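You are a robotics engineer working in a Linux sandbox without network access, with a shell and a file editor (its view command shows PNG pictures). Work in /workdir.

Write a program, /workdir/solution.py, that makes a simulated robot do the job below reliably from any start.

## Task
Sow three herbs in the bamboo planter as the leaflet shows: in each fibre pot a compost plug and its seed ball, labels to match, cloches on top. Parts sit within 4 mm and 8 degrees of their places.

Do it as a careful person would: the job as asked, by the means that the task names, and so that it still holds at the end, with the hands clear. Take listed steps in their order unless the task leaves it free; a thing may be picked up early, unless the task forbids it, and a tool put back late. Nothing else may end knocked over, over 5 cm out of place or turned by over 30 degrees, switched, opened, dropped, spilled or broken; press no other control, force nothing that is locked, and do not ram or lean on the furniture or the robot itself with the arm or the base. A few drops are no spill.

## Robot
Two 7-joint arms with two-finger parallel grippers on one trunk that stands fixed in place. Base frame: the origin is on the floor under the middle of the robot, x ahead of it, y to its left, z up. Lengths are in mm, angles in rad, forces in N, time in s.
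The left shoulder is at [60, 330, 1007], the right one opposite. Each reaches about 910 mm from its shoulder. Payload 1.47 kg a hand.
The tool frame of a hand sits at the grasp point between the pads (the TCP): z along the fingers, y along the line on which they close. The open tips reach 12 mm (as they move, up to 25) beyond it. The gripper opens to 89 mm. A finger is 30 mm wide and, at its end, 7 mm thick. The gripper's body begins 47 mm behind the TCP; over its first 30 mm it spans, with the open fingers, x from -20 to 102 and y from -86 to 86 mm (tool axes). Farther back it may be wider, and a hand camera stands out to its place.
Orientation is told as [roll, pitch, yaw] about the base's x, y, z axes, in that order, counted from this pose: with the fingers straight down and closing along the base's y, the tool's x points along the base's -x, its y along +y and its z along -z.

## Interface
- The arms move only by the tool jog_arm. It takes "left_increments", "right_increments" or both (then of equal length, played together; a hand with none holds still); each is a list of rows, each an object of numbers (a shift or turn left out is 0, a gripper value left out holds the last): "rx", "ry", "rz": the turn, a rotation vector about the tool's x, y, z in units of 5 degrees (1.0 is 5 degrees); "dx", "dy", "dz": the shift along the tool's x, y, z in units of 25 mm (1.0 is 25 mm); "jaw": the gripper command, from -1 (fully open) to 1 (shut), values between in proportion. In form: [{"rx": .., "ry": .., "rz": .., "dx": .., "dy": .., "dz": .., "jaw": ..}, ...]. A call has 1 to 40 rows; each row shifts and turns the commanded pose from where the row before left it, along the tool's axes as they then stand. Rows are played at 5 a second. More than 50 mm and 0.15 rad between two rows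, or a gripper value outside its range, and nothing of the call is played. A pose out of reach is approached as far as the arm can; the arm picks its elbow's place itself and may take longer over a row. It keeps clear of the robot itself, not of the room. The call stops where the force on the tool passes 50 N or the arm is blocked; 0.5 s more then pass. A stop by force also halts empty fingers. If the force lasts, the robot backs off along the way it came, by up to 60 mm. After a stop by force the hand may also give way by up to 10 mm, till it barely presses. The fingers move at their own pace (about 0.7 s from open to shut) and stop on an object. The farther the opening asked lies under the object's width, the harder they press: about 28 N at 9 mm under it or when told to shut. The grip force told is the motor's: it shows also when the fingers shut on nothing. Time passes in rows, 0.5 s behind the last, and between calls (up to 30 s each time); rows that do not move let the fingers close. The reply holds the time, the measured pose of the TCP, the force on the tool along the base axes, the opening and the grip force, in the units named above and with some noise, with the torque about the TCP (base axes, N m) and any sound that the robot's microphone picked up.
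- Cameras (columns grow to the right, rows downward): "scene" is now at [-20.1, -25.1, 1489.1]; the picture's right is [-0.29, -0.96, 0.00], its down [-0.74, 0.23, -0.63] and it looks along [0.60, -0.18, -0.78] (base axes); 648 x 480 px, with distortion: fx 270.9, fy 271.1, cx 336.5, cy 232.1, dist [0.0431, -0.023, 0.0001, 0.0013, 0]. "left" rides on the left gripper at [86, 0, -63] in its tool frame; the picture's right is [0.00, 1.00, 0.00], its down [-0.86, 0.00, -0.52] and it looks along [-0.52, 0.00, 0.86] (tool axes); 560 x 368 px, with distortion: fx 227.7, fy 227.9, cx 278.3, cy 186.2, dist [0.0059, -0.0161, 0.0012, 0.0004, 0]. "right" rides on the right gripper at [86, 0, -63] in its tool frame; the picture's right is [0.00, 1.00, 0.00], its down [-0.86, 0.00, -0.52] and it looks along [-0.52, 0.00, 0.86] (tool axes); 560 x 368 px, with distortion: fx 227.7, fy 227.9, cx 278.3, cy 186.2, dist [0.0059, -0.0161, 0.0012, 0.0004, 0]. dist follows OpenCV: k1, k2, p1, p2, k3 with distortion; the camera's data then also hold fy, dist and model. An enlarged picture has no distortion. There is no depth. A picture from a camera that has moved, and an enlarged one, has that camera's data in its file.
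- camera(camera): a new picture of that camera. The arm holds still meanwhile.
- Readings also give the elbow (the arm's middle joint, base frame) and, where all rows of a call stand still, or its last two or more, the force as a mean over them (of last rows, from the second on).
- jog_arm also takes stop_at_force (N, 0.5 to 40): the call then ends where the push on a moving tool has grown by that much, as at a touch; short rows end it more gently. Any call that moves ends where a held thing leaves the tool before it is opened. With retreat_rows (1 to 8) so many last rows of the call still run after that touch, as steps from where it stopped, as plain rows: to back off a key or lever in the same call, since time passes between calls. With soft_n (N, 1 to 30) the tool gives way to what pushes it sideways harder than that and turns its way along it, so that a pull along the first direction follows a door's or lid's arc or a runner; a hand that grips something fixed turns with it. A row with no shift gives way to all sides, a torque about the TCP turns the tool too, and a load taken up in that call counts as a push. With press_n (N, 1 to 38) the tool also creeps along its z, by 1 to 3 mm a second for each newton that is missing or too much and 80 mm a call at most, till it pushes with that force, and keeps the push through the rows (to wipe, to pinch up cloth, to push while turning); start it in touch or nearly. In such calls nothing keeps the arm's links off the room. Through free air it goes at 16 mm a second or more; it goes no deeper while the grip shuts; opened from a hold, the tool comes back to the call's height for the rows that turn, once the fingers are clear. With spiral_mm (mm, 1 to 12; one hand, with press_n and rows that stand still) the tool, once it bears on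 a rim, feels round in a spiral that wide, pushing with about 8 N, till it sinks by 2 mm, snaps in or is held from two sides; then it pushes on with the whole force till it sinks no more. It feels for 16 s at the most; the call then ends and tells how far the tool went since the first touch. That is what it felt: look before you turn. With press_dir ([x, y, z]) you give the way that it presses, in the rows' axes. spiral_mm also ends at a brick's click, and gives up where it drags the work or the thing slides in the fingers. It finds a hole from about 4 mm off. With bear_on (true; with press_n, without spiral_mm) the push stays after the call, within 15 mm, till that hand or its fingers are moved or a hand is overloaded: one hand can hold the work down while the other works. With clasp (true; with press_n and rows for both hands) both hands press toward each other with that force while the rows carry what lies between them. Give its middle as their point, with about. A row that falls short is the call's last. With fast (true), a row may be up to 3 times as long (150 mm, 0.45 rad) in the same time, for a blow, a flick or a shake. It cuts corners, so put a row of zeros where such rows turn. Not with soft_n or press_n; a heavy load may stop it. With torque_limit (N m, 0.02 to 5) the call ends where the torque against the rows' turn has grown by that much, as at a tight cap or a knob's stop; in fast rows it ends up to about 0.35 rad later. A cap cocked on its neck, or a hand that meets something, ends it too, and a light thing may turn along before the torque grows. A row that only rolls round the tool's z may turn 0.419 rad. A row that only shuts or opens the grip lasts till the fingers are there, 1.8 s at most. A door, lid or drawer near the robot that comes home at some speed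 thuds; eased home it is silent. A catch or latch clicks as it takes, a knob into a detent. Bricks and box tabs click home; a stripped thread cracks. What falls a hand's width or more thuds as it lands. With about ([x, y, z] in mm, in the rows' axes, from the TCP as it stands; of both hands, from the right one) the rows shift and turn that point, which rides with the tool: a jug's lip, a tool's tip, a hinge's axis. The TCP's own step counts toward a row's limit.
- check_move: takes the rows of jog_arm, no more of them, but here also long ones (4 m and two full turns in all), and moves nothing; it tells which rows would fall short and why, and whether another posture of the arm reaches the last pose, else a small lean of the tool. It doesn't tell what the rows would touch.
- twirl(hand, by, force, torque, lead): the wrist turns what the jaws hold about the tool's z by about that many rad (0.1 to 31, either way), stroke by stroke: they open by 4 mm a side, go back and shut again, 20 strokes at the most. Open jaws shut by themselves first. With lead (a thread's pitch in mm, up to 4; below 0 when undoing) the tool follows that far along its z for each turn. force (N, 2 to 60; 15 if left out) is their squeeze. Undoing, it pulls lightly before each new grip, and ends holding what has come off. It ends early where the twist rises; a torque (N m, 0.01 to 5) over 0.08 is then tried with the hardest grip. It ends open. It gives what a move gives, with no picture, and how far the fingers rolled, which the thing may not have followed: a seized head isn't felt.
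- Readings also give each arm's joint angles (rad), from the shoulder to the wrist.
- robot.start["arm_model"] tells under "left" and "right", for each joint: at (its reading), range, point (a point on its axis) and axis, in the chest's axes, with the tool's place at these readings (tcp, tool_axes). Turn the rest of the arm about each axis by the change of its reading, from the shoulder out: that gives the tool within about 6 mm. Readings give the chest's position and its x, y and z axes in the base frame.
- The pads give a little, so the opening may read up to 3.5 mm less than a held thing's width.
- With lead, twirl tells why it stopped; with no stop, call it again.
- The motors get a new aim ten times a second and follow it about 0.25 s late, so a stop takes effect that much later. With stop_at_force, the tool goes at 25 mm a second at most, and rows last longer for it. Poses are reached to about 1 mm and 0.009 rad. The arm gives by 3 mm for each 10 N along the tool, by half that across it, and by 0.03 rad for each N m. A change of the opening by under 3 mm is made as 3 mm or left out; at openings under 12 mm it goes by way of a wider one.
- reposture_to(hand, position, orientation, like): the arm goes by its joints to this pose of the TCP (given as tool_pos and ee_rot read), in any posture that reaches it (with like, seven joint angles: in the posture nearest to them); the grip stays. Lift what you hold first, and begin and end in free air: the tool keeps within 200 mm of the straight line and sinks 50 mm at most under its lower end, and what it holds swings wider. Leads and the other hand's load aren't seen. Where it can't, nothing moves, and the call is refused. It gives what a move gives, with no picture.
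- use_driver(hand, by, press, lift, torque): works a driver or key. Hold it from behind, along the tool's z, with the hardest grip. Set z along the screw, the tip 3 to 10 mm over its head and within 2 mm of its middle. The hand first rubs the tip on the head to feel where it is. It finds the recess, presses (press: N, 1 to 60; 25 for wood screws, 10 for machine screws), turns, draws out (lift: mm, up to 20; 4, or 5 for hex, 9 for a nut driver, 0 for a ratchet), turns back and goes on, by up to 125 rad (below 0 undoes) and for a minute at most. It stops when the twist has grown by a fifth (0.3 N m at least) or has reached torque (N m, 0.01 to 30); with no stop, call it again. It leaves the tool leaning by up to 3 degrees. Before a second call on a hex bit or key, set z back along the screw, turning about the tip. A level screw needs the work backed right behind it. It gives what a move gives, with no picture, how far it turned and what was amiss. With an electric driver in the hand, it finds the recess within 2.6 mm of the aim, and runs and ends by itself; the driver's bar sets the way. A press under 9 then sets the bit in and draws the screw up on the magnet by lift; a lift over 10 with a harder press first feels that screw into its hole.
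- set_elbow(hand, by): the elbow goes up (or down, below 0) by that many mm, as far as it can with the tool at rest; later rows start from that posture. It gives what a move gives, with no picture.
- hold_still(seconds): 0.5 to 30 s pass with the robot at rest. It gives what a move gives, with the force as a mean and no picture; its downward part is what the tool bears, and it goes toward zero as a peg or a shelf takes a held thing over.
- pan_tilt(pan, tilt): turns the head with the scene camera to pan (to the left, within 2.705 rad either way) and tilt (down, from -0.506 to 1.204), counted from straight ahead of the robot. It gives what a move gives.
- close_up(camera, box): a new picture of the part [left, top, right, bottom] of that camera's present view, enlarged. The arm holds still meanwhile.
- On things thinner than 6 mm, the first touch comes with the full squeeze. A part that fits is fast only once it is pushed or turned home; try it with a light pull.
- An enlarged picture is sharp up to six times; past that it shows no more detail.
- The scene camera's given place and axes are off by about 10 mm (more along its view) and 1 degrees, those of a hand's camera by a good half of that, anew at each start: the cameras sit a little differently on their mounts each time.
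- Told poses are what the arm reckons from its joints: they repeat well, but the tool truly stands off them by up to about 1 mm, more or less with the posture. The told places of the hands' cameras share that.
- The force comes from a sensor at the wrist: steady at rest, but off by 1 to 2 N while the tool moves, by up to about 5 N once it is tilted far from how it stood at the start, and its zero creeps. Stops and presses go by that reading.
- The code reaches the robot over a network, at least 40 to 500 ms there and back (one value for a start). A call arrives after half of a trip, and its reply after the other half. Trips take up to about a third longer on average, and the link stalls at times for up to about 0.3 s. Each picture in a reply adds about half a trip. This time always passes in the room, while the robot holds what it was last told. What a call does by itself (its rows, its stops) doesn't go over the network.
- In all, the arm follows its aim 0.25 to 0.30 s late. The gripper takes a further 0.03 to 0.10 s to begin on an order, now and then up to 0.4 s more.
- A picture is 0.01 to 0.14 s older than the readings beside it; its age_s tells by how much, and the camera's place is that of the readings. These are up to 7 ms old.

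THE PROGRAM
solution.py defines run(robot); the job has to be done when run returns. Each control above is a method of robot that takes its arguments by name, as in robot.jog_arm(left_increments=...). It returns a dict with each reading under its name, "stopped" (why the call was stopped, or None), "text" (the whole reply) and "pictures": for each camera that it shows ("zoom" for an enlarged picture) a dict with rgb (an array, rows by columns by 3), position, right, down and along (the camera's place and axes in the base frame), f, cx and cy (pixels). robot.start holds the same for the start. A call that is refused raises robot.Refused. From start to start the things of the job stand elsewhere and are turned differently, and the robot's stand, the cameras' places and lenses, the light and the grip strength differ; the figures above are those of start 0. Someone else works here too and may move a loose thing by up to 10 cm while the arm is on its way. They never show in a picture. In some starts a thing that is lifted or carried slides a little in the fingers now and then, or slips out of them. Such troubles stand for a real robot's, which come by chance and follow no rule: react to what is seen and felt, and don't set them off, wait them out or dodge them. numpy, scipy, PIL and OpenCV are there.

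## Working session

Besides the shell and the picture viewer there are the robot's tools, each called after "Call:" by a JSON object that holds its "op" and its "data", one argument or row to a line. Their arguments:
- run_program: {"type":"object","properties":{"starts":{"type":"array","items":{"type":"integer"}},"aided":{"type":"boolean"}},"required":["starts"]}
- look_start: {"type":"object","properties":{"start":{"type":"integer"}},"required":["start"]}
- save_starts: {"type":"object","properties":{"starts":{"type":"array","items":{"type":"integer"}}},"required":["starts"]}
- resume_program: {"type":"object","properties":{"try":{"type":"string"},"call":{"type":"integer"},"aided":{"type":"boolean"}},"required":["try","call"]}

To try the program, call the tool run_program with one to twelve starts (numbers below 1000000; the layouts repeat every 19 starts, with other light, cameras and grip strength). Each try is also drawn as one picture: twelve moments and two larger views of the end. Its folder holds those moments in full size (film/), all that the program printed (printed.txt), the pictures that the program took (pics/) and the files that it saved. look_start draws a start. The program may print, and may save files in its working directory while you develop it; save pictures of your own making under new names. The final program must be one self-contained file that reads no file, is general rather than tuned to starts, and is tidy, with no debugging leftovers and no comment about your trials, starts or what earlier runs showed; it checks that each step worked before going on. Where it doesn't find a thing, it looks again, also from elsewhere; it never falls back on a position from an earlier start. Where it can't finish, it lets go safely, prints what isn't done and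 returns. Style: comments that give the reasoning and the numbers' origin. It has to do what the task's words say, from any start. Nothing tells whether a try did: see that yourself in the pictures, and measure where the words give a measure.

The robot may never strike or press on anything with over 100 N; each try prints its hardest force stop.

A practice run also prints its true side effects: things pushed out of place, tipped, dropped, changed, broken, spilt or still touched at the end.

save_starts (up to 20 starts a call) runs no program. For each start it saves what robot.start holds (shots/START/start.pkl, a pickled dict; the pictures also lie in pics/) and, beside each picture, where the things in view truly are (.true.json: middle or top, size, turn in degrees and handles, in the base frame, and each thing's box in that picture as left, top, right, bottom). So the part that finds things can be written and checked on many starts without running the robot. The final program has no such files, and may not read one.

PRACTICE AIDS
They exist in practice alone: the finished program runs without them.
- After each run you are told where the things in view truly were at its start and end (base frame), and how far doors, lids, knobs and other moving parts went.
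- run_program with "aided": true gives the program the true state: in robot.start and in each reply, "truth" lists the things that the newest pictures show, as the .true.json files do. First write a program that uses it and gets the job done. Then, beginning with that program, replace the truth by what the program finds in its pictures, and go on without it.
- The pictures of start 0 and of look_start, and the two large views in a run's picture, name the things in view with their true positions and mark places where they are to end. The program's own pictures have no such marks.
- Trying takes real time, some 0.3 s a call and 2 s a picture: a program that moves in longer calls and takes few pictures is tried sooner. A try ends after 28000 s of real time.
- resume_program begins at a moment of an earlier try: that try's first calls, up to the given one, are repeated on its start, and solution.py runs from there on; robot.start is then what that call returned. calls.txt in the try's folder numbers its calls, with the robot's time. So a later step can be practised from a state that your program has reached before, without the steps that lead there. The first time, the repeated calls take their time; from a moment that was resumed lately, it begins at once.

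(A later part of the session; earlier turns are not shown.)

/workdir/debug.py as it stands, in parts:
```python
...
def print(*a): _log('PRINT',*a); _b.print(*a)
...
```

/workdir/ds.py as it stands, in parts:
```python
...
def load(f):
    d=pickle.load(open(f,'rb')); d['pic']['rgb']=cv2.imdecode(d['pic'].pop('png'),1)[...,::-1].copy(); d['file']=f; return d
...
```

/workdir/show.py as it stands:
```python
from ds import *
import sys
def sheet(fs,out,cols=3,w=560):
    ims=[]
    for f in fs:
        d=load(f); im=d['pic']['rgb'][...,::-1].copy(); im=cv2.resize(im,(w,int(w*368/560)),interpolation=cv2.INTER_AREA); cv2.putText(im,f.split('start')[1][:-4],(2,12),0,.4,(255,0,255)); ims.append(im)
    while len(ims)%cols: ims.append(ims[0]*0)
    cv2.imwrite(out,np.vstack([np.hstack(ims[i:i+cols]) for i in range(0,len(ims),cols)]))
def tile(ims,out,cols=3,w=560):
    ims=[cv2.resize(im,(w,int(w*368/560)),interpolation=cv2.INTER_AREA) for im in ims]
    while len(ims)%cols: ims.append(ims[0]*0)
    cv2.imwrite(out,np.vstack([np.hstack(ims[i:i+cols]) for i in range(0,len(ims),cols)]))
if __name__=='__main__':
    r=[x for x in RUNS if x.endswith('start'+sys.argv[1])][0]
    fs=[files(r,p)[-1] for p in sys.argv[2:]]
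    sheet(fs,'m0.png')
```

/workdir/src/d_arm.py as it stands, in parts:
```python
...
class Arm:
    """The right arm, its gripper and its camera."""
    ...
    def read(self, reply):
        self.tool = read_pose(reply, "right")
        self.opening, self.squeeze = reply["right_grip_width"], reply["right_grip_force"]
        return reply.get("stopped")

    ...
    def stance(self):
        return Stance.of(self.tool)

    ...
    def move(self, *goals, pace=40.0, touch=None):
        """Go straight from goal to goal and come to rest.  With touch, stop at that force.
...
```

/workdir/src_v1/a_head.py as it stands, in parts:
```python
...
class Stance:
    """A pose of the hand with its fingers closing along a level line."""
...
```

```bash
cd /workdir && sort -k2,4 -s runs/021_start1/exp.txt
```

```text
135 48.5 -7 0 yaw -30.0 50.5/9.4 Fz 3.3 lift True 50.9/7.0 carry True 50.9/6.6 50.9/6.8 z 781.0 0
140 48.5 -7 0 yaw -29.0 50.5/11.5 Fz 4.3 lift True 50.9/8.3 carry True 50.9/8.6 50.9/8.3 z 781.0 0
150 48.5 -7 0 yaw -24.0 51.3/8.8 Fz 4.3 lift True 50.9/7.9 carry True 50.9/8.4 50.9/8.0 z 780.0 0
130 48.5 -7 0 yaw -12.0 51.3/7.4 Fz 3.8 lift True 50.9/6.9 carry True 50.9/7.0 50.9/7.4 z 781.0 0
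143 48.5 -7 0 yaw -5.0 51.7/8.3 Fz 3.1 lift True 50.9/7.9 carry True 50.9/8.0 50.9/8.2 z 780.0 1
137 48.5 -7 0 yaw -2.0 50.2/11.0 Fz 3.8 lift True 49.0/6.9 carry True 50.5/6.1 50.5/6.5 z 769.0 0
147 48.5 -7 0 yaw 7.0 50.2/5.4 Fz 2.2 lift True 49.8/4.2 carry True 49.8/4.8 49.8/4.7 z 780.0 0
132 48.5 -7 0 yaw 8.0 50.2/10.2 Fz 3.1 lift True 50.5/5.2 carry True 50.5/5.4 50.5/5.6 z 781.0 0
145 48.5 -7 0 yaw 9.0 49.0/2.2 Fz 1.5 lift True 49.0/4.1 carry True 49.0/4.5 49.0/4.7 z 782.0 1
139 48.5 -7 0 yaw 3.0 49.8/4.3 Fz 1.2 lift True 49.8/3.6 carry True 49.8/4.0 49.8/4.0 z 780.0 4
128 48.5 -7 0 yaw -8.0 49.8/5.2 Fz 2.3 lift True 49.0/4.1 carry True 49.0/4.5 49.0/4.2 z 780.0 3
152 48.5 -7 0 yaw -9.0 50.2/4.7 Fz 1.8 lift True 49.8/4.6 carry True 49.8/4.6 49.8/4.0 z 781.0 0
134 48.5 -7 0 yaw -9.0 50.2/5.3 Fz 2.0 lift True 49.8/4.8 carry True 49.8/4.5 49.8/4.2 z 795.0 58
141 48.5 -7 0 yaw 17.0 47.9/0.5 Fz -0.2 lift True 47.9/0.1 carry True 47.9/0.0 47.9/0.0 z 764.0 79
149 48.5 -7 0 yaw 15.0 48.3/0.2 Fz -0.4 lift True 47.9/0.0 carry True 47.9/0.0 47.9/0.1 z 764.0 79
131 48.5 -7 0 yaw 19.0 48.3/0.9 Fz -0.3 lift True 47.9/0.1 carry True 47.9/0.1 47.9/0.0 z 764.0 79
135 48.5 0 0 yaw -31.0 50.9/8.3 Fz 4.2 lift True 50.9/7.8 carry True 50.9/8.7 50.9/8.2 z 781.0 0
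140 48.5 0 0 yaw -30.0 50.5/12.6 Fz 3.7 lift True 51.3/8.2 carry True 51.3/8.4 51.3/8.6 z 780.0 0
150 48.5 0 0 yaw -25.0 50.5/10.6 Fz 3.7 lift True 51.3/7.3 carry True 51.3/7.9 51.3/7.9 z 781.0 0
130 48.5 0 0 yaw -12.0 50.5/11.6 Fz 3.9 lift True 50.9/7.0 carry True 50.9/7.8 50.9/7.7 z 781.0 1
143 48.5 0 0 yaw -6.0 51.3/11.9 Fz 1.8 lift True 50.9/8.1 carry True 50.9/8.2 50.9/8.8 z 780.0 0
137 48.5 0 0 yaw -3.0 50.2/10.7 Fz 3.2 lift True 50.5/7.4 carry True 50.9/6.8 50.9/7.2 z 781.0 0
147 48.5 0 0 yaw 1.0 47.9/23.6 Fz 3.3 lift True 51.3/0.9 carry True 50.2/5.6 50.2/5.4 z 770.0 2
132 48.5 0 0 yaw 9.0 50.5/7.3 Fz 2.1 lift True 50.5/6.3 carry True 50.5/5.9 50.5/5.7 z 781.0 0
145 48.5 0 0 yaw 9.0 49.8/4.6 Fz 2.4 lift True 49.8/3.6 carry True 49.8/3.8 49.8/4.4 z 781.0 0
139 48.5 0 0 yaw 10.0 49.0/8.9 Fz 2.5 lift True 46.4/0.1 carry False 49.8/4.9 49.8/5.7 z 770.0 1
128 48.5 0 0 yaw 7.0 50.2/4.8 Fz 3.6 lift True 50.5/6.0 carry True 49.0/4.5 48.6/0.0 z 773.0 19
152 48.5 0 0 yaw -8.0 50.2/4.8 Fz 2.3 lift True 50.2/3.8 carry True 50.2/4.3 50.2/4.5 z 781.0 0
134 48.5 0 0 yaw -12.0 49.0/8.7 Fz 2.1 lift False 51.3/7.9 carry False 47.9/0.1 47.9/0.0 z 769.0 0
141 48.5 0 0 yaw 17.0 47.9/0.0 Fz -0.6 lift True 47.9/0.1 carry True 47.9/0.0 47.9/0.0 z 764.0 79
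149 48.5 0 0 yaw 13.0 47.9/0.0 Fz -0.4 lift True 47.9/0.0 carry True 47.9/0.1 47.9/0.0 z 764.0 79
131 48.5 0 0 yaw 24.0 47.9/0.0 Fz -0.6 lift True 47.9/0.0 carry True 47.9/0.0 47.9/0.1 z 764.0 79
135 48.5 0 20 yaw -30.0 50.5/8.3 Fz 4.9 lift True 50.5/8.0 carry True 50.5/8.3 50.5/8.3 z 780.0 0
140 48.5 0 20 yaw -29.0 51.3/8.2 Fz 4.6 lift True 50.9/8.2 carry True 50.9/8.2 50.9/8.2 z 781.0 0
150 48.5 0 20 yaw -24.0 51.3/8.5 Fz 4.9 lift True 50.9/7.8 carry True 50.9/7.6 50.9/8.1 z 781.0 0
130 48.5 0 20 yaw -11.0 50.9/8.1 Fz 4.5 lift True 50.9/7.3 carry True 50.9/7.3 50.9/7.7 z 780.0 0
143 48.5 0 20 yaw -5.0 50.9/8.3 Fz 3.8 lift True 50.9/8.0 carry True 50.9/8.1 50.9/8.2 z 780.0 0
137 48.5 0 20 yaw 2.0 50.9/6.1 Fz 2.3 lift False 51.7/12.1 carry True 50.2/5.2 50.2/5.3 z 771.0 6
147 48.5 0 20 yaw 7.0 49.8/9.8 Fz 3.0 lift False 50.2/8.2 carry True 50.2/4.9 50.2/4.2 z 779.0 1
132 48.5 0 20 yaw 8.0 50.9/6.7 Fz 2.4 lift True 50.5/5.7 carry True 50.5/6.2 50.5/5.3 z 781.0 0
145 48.5 0 20 yaw 9.0 48.6/20.1 Fz 2.4 lift False 51.3/7.1 carry False 48.6/0.1 48.6/0.0 z 769.0 0
139 48.5 0 20 yaw 3.0 48.3/8.6 Fz 1.8 lift False 50.2/8.5 carry False 48.3/3.0 47.9/2.2 z 769.0 0
128 48.5 0 20 yaw -8.0 49.8/4.7 Fz 3.0 lift True 49.0/4.1 carry True 49.0/4.6 49.0/4.3 z 781.0 0
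152 48.5 0 20 yaw -9.0 50.2/4.6 Fz 2.7 lift True 49.8/4.6 carry True 49.8/4.7 49.8/4.2 z 781.0 1
134 48.5 0 20 yaw 18.0 47.9/0.1 Fz 0.1 lift True 47.9/0.1 carry True 47.9/0.1 47.9/0.1 z 764.0 79
141 48.5 0 20 yaw 12.0 47.9/0.0 Fz 0.0 lift True 47.9/0.0 carry True 47.9/0.2 47.9/0.0 z 764.0 79
149 48.5 0 20 yaw 24.0 47.9/0.0 Fz -0.3 lift True 47.9/0.1 carry True 47.9/0.0 47.9/0.1 z 764.0 79
131 48.5 0 20 yaw 35.0 47.1/0.7 Fz 1.9 lift True 46.7/0.0 carry True 46.7/0.1 46.7/0.1 z 764.0 79
135 52 0 0 yaw -30.0 51.7/16.6 Fz 3.8 lift False 53.6/7.9 carry True 53.2/4.5 53.2/5.0 z 781.0 0
140 52 0 0 yaw -28.0 52.4/8.0 Fz 4.1 lift False 52.1/10.9 carry True 52.1/8.0 53.2/3.6 z 769.0 0
150 52 0 0 yaw -23.0 52.4/10.8 Fz 4.3 lift False 54.7/8.0 carry True 52.8/3.6 52.8/3.4 z 773.0 15
130 52 0 0 yaw -10.0 52.4/8.8 Fz 4.0 lift False 54.0/11.1 carry True 53.6/4.8 52.8/4.7 z 769.0 0
143 52 0 0 yaw -5.0 61.6/1.2 Fz -0.9 lift False 56.2/9.3 carry True 53.2/4.5 53.6/4.7 z 771.0 5
137 52 0 0 yaw 1.0 52.4/4.3 Fz 2.5 lift True 52.1/1.9 carry True 52.1/2.7 52.1/2.6 z 780.0 0
147 52 0 0 yaw 8.0 52.8/2.5 Fz 0.6 lift True 52.4/1.8 carry True 52.4/1.4 52.8/1.8 z 781.0 1
132 52 0 0 yaw 8.0 50.9/21.8 Fz 3.0 lift False 52.4/14.2 carry False 61.6/0.7 52.8/3.9 z 769.0 0
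145 52 0 0 yaw 11.0 52.4/3.9 Fz 1.9 lift True 52.1/2.3 carry True 52.1/2.3 52.1/2.5 z 781.0 1
139 52 0 0 yaw 9.0 52.4/5.2 Fz 2.4 lift False 54.0/6.8 carry True 52.4/2.8 52.4/3.0 z 777.0 0
128 52 0 0 yaw -8.0 51.7/2.9 Fz 0.3 lift True 51.7/2.0 carry True 51.7/1.2 51.7/2.4 z 781.0 1
152 52 0 0 yaw -10.0 52.8/2.5! Fz -0.2 lift True 52.4/2.3 carry True 52.4/1.5 52.4/1.5 z 781.0 0
134 52 0 0 yaw 25.0 52.1/0.1 Fz -0.3 lift True 52.1/0.0 carry True 52.1/0.0 52.1/0.1 z 764.0 79
141 52 0 0 yaw 13.0 52.1/0.1 Fz -0.1 lift True 52.1/0.0 carry True 52.1/0.1 52.1/0.0 z 764.0 79
149 52 0 0 yaw 24.0 52.1/0.1 Fz -1.0 lift True 52.1/0.1 carry True 52.1/0.0 52.1/0.0 z 764.0 79
131 52 0 0 yaw -85.0 52.4/1.9 Fz 3.2 lift True 51.7/0.2 carry True 51.7/0.1 51.7/0.1 z 762.0 80
```

```bash
cd /workdir && sed -n 55,72p runs/014_start5/log.txt | cut -c1-200; ls runs/014_start5 | sed -n 14,26p | tr '\n' ' '; python dl.py 014_start5 16 17 21 22 23 24
```

```text
[54 114s] PLAN fibre pot 0 [682.  75. 740.] pitch 10 180 120
[55 116s]   jaws 78.0 78.0 0.0
[56 120s]   move [678.7  73.8 839. ] 180 10.0 top 957 {'pace': 40.0} err [ -1.8 -10.4 117.9] [ 0.   0.2 -1.9] q [ 0.5  1.1  0.3  0.4 -0.4  1.5  0.7] F [-0.2, 0.1, -0.5] 78.0 0.1 
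[57 121s]   move [678.7  73.8 839. ] 180 10.0 top 839 {} err [ 0.7 -0.7  1. ] [ 0.1 -0.1  0. ] q [ 0.4  1.1  0.4  0.8 -0.5  1.2  0.8] F [-0.5, 0.1, 0.2] 78.0 0.1 
[58 121s]   fit 20 fibre pot m 0.56 seen 1.00 d [ 0.81 -0.63 -0.06] tilt 1.3 | est-true [-0.59  0.07  0.26] tilt 0
[58 121s] PRINT Station 1: the fibre pot is not where it was.
[59 123s]   move [678.4  72.6 888.5] 180 10.0 top 888 {'pace': 15.0} err [ 0.5 -0.   0.5] [ 0.1 -0.1 -0. ] q [ 0.4  1.   0.4  0.8 -0.5  1.3  0.8] F [0.2, 0.3, -0.2] 78.0 0.0 
[60 124s]   move [617.9  73.9 928.5] 214 20.0 top 1008 {'pace': 40.0} err [59.6  0.2 10.4] [ -2.9   9.7 -33.6] q [ 0.6  1.2  0.4  0.3 -0.5  1.5  0.7] F [-0.1, 0.4, -0.3] 78.0 0.0 
[61 127s]   move [617.9  73.9 928.5] 214 20.0 top 928 {} err [ 0.3 -0.4 -0.1] [-0.  -0.2 -0.1] q [ 0.2  0.6  0.6  1.5 -0.5  0.8  0.3] F [0.1, 0.1, -0.4] 78.0 0.1 
[62 128s]   jaws 89.0 88.7 0.1
[64 131s]   move [656.8  15.7 928.5] 214 20.0 top 978 {'pace': 40.0} err [ 0.2 -0.   0.5] [-0.3 -0.1  0. ] q [ 0.1  0.6  0.6  1.5 -0.4  0.8  0.2] F [-0.1, 0.1, -0.2] 88.7 0.0 
[64 131s]   jaws 89.0 88.7 0.0
[65 131s] STRAY True fibre pot [682.8   71.2  741.36] 3 None | est-true [-0.42 -0.39  1.82] tilt 0
[65 131s] PLAN fibre pot 0 [683.  71. 741.] pitch 10 180 120
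[66 139s]   jaws 78.0 78.0 0.1
[67 143s]   move [678.7  73.2 841.3] 180 10.0 top 949 {'pace': 40.0} err [-0.1 -0.2 -0.3] [ 0.1 -0.1 -0.1] q [ 0.5  1.   0.2  0.9 -0.3  1.1  0.7] F [0.0, 0.2, -0.1] 78.0 0.1 
[68 143s]   fit 23 fibre pot m 0.68 seen 1.00 d [ 1.37  0.88 -0.02] tilt 2.8 | est-true [ 0.9  -1.08  1.81] tilt 0
[69 146s]   move [679.9  72.5 804.8] 180 10.0 top 805 {'pace': 6.0, 'touch': 4.0} err [ 0.4 -0.2  0.5] [-0.4 -0.  -0.1] q [ 0.5  1.1  0.1  0.9 -0.3  1.1  0.7] F [-0.1, 0.3, -0.2] 78.0 0.0 
014_Pot_take.pkl 015_search.pkl 016_search.pkl 017_Pot_take.pkl 018_Pot1_line_up.pkl 019_Pot1_inspect.pkl 020_Pot_take.pkl 021_search.pkl 022_search.pkl 023_Pot_take.pkl 024_Pot0_line_up.pkl 025_Pot0_inspect.pkl 026_Plug_take.pkl 
```

View /workdir/m0.png

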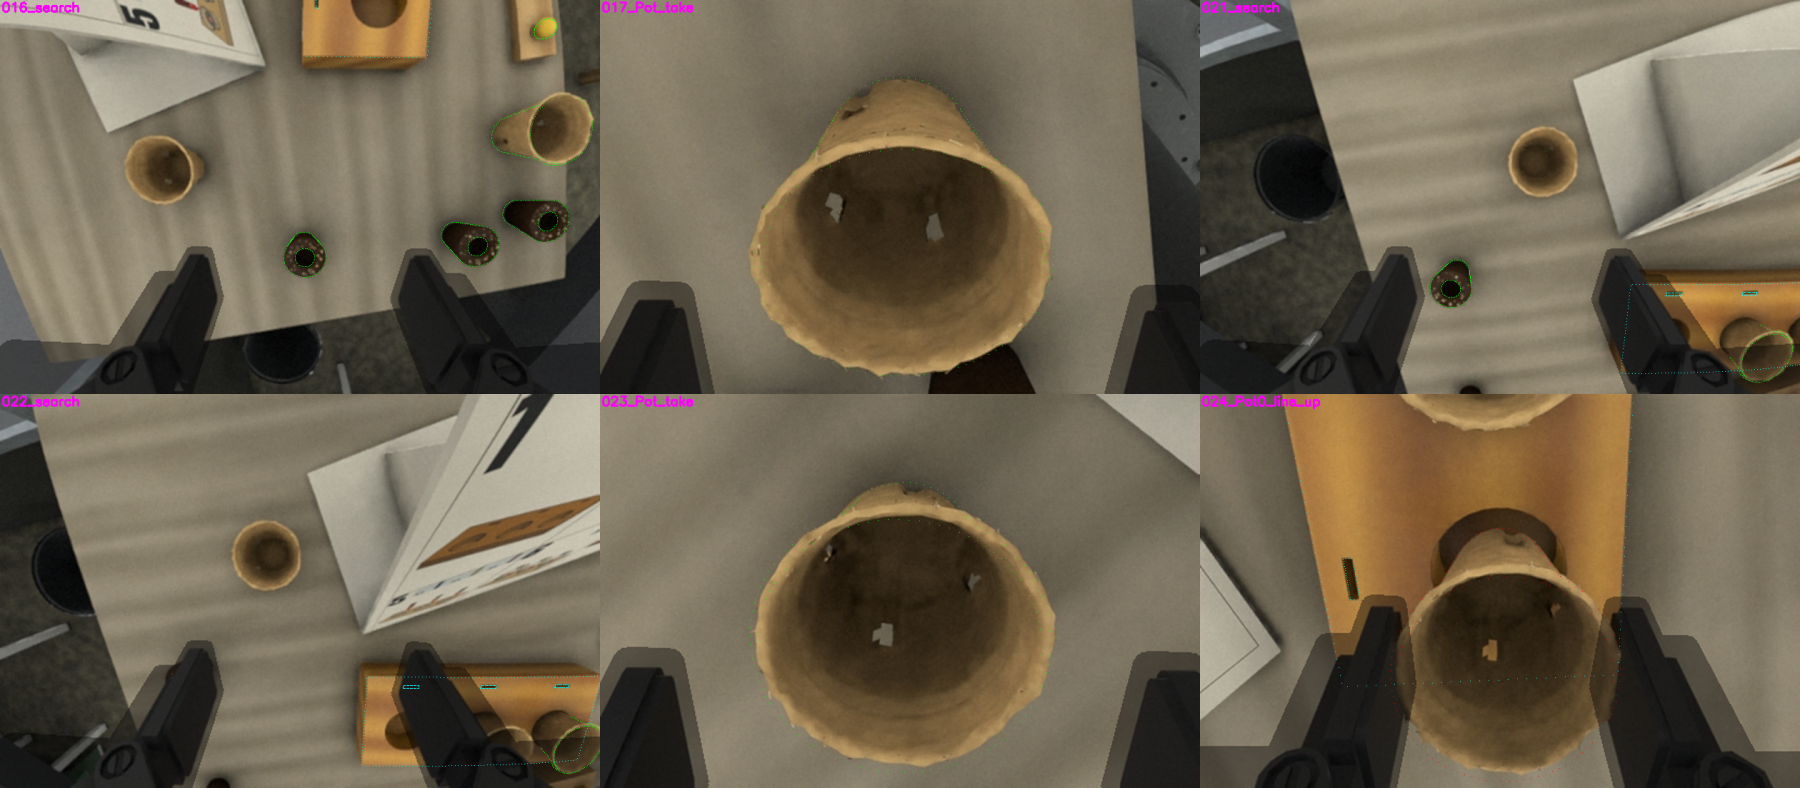

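```bash
cd /workdir && cat src/a_head.py src/b_view.py src/c_parts.py src/d_arm.py > solution.py && cat >> solution.py <<'E'

def run(robot):
    np.set_printoptions(precision=1,suppress=True)
    arm=Arm.__new__(Arm); arm.robot=robot; arm.read(robot.start); arm.aim=arm.tool; arm.load=None
    def jaw(o,**k):
        r=robot.jog_arm(right_increments=[{'jaw':1-2*o/89,**k}]); arm.read(r); return r
    def lab():
        r=robot.camera(camera='right'); return [t for t in r['truth'] if 'parsley' in t['name']]
    def st(tag):
        r=robot.hold_still(seconds=0.5); print(tag,arm.tool.p,round(arm.stance.heading),round(arm.stance.pitch,1),arm.opening,arm.squeeze,r['right_force'],np.round(r['right_joint angles'],1),[(t['centre'],t['tilt'],t['yaw']) for t in lab()])
    arm.move(Stance(np.array([675,-338,900.]),157,0)); print(lab()); jaw(30)
E
```

```text
(no output)
```

Call:
{"op": "resume_program", "data": {
  "try": "014_start4",
  "call": 193,
  "aided": true
}}

```text
start 4: the program ran to its end; ended at 326 s after 3 calls; force stops 0; side effects: none; picture: runs/022_start4/film.png
truly, at the start (base frame, mm): bamboo planter middle [662.0, -196.0, 757.0], turned -45.0 degrees; fibre pot middle [392.0, -155.0, 769.0], turned -44.0 degrees; compost plug middle [321.0, -102.0, 761.0], turned -60.0 degrees; red seed ball middle [542.0, -341.0, 761.0], turned -47.0 degrees; red basil label middle [646.0, -406.0, 794.0], turned -64.0 degrees; clear cloche middle [766.0, -523.0, 780.0], turned -59.0 degrees; fibre pot middle [452.0, -85.0, 769.0], turned -40.0 degrees; compost plug middle [369.0, -44.0, 761.0], turned -66.0 degrees; yellow seed ball middle [474.0, -267.0, 761.0], turned -47.0 degrees; yellow dill label middle [668.0, -451.0, 794.0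], turned -64.0 degrees; clear cloche middle [822.0, -352.0, 780.0], turned -57.0 degrees; fibre pot middle [558.0, 35.0, 769.0], turned -52.0 degrees; compost plug middle [464.0, 52.0, 761.0], turned -30.0 degrees; blue seed ball middle [508.0, -304.0, 761.0], turned -47.0 degrees; blue parsley label middle [624.0, -361.0, 794.0], turned -64.0 degrees; clear cloche middle [855.0, -473.0, 780.0], turned -42.0 degrees
truly, at the end (base frame, mm): bamboo planter middle [662.0, -196.0, 757.0], turned -45.0 degrees; fibre pot middle [592.0, -143.0, 777.0], turned -44.0 degrees; compost plug middle [592.0, -145.0, 772.0], turned -61.0 degrees; red seed ball middle [592.0, -144.0, 791.0], turned -32.0 degrees; red basil label middle [631.0, -103.0, 794.0], turned -44.0 degrees; clear cloche middle [766.0, -523.0, 780.0], turned -59.0 degrees; fibre pot middle [717.0, -266.0, 777.0], turned -9.0 degrees; compost plug middle [656.0, -204.0, 772.0], turned -63.0 degrees; yellow seed ball middle [655.0, -204.0, 791.0], turned -47.0 degrees; yellow dill label middle [694.0, -164.0, 794.0], turned -45.0 degrees; clear cloche middle [822.0, -352.0, 780.0], turned -57.0 degrees; fibre pot middle [655.0, -205.0, 777.0], turned -52.0 degrees; compost plug middle [718.0, -266.0, 772.0], turned -30.0 degrees; blue seed ball middle [717.0, -267.0, 791.0], turned -47.0 degrees; blue parsley label middle [675.0, -338.0, 741.0], turned -113.0 degrees; clear cloche middle [855.0, -473.0, 780.0], turned -42.0 degrees
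[{'name': 'blue parsley label', 'centre': [675.0, -338.0, 741.0], 'size': [16.0, 2.0, 93.0], 'yaw': -113.0, 'tilt': 90, 'foot_top_z': [740.0, 742.0]}]
```

```bash
cd /workdir && ls runs/014_start4 | grep -n search | head -3; python dl.py 014_start4 55 56 57 58 63 64; python - <<'E'
import pickle
s=pickle.load(open('shots/0/start.pkl','rb')) if __import__('os').path.exists('shots/0/start.pkl') else None
print([ (j['range']) for j in s['arm_model']['right']['joints']] if s and 'joints' in s['arm_model']['right'] else s and s['arm_model']['right'])
E
```

```text
55:055_search.pkl
56:056_search.pkl
57:057_search.pkl
{'at': [-1.34879, -0.34872, 0.79168, 2.13192, 0.25656, 1.2699, 2.47453], 'range': [[-3.05433, 3.05433], [-2.02458, 2.05949], [-3.05433, 3.05433], [-0.05236, 3.15905], [-3.05433, 3.05433], [-1.65806, 3.10669], [-3.05433, 3.05433]], 'point': [[60.0, -330.0, 0.0], [60.0, -330.0, 0.0], [38.0, -232.3, 275.4], [82.0, -257.9, 288.0], [368.9, -458.3, 257.8], [368.9, -458.3, 257.8], [428.5, -505.3, 160.8]], 'axis': [[0.0, 0.0, 1.0], [0.9755, 0.2201, 0.0], [-0.0752, 0.3333, 0.9398], [0.5382, 0.807, -0.2431], [0.7507, -0.5901, -0.2969], [0.6178, 0.7864, -0.0008], [-0.001, -0.0003, -1.0]], 'slides': [False, False, False, False, False, False, False], 'tcp': [428.4, -505.3, 11.0], 'tool_axes': [[-1.0, -0.0011, 0.001], [-0.0011, 1.0, -0.0003], [-0.001, -0.0003, -1.0]]}
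```

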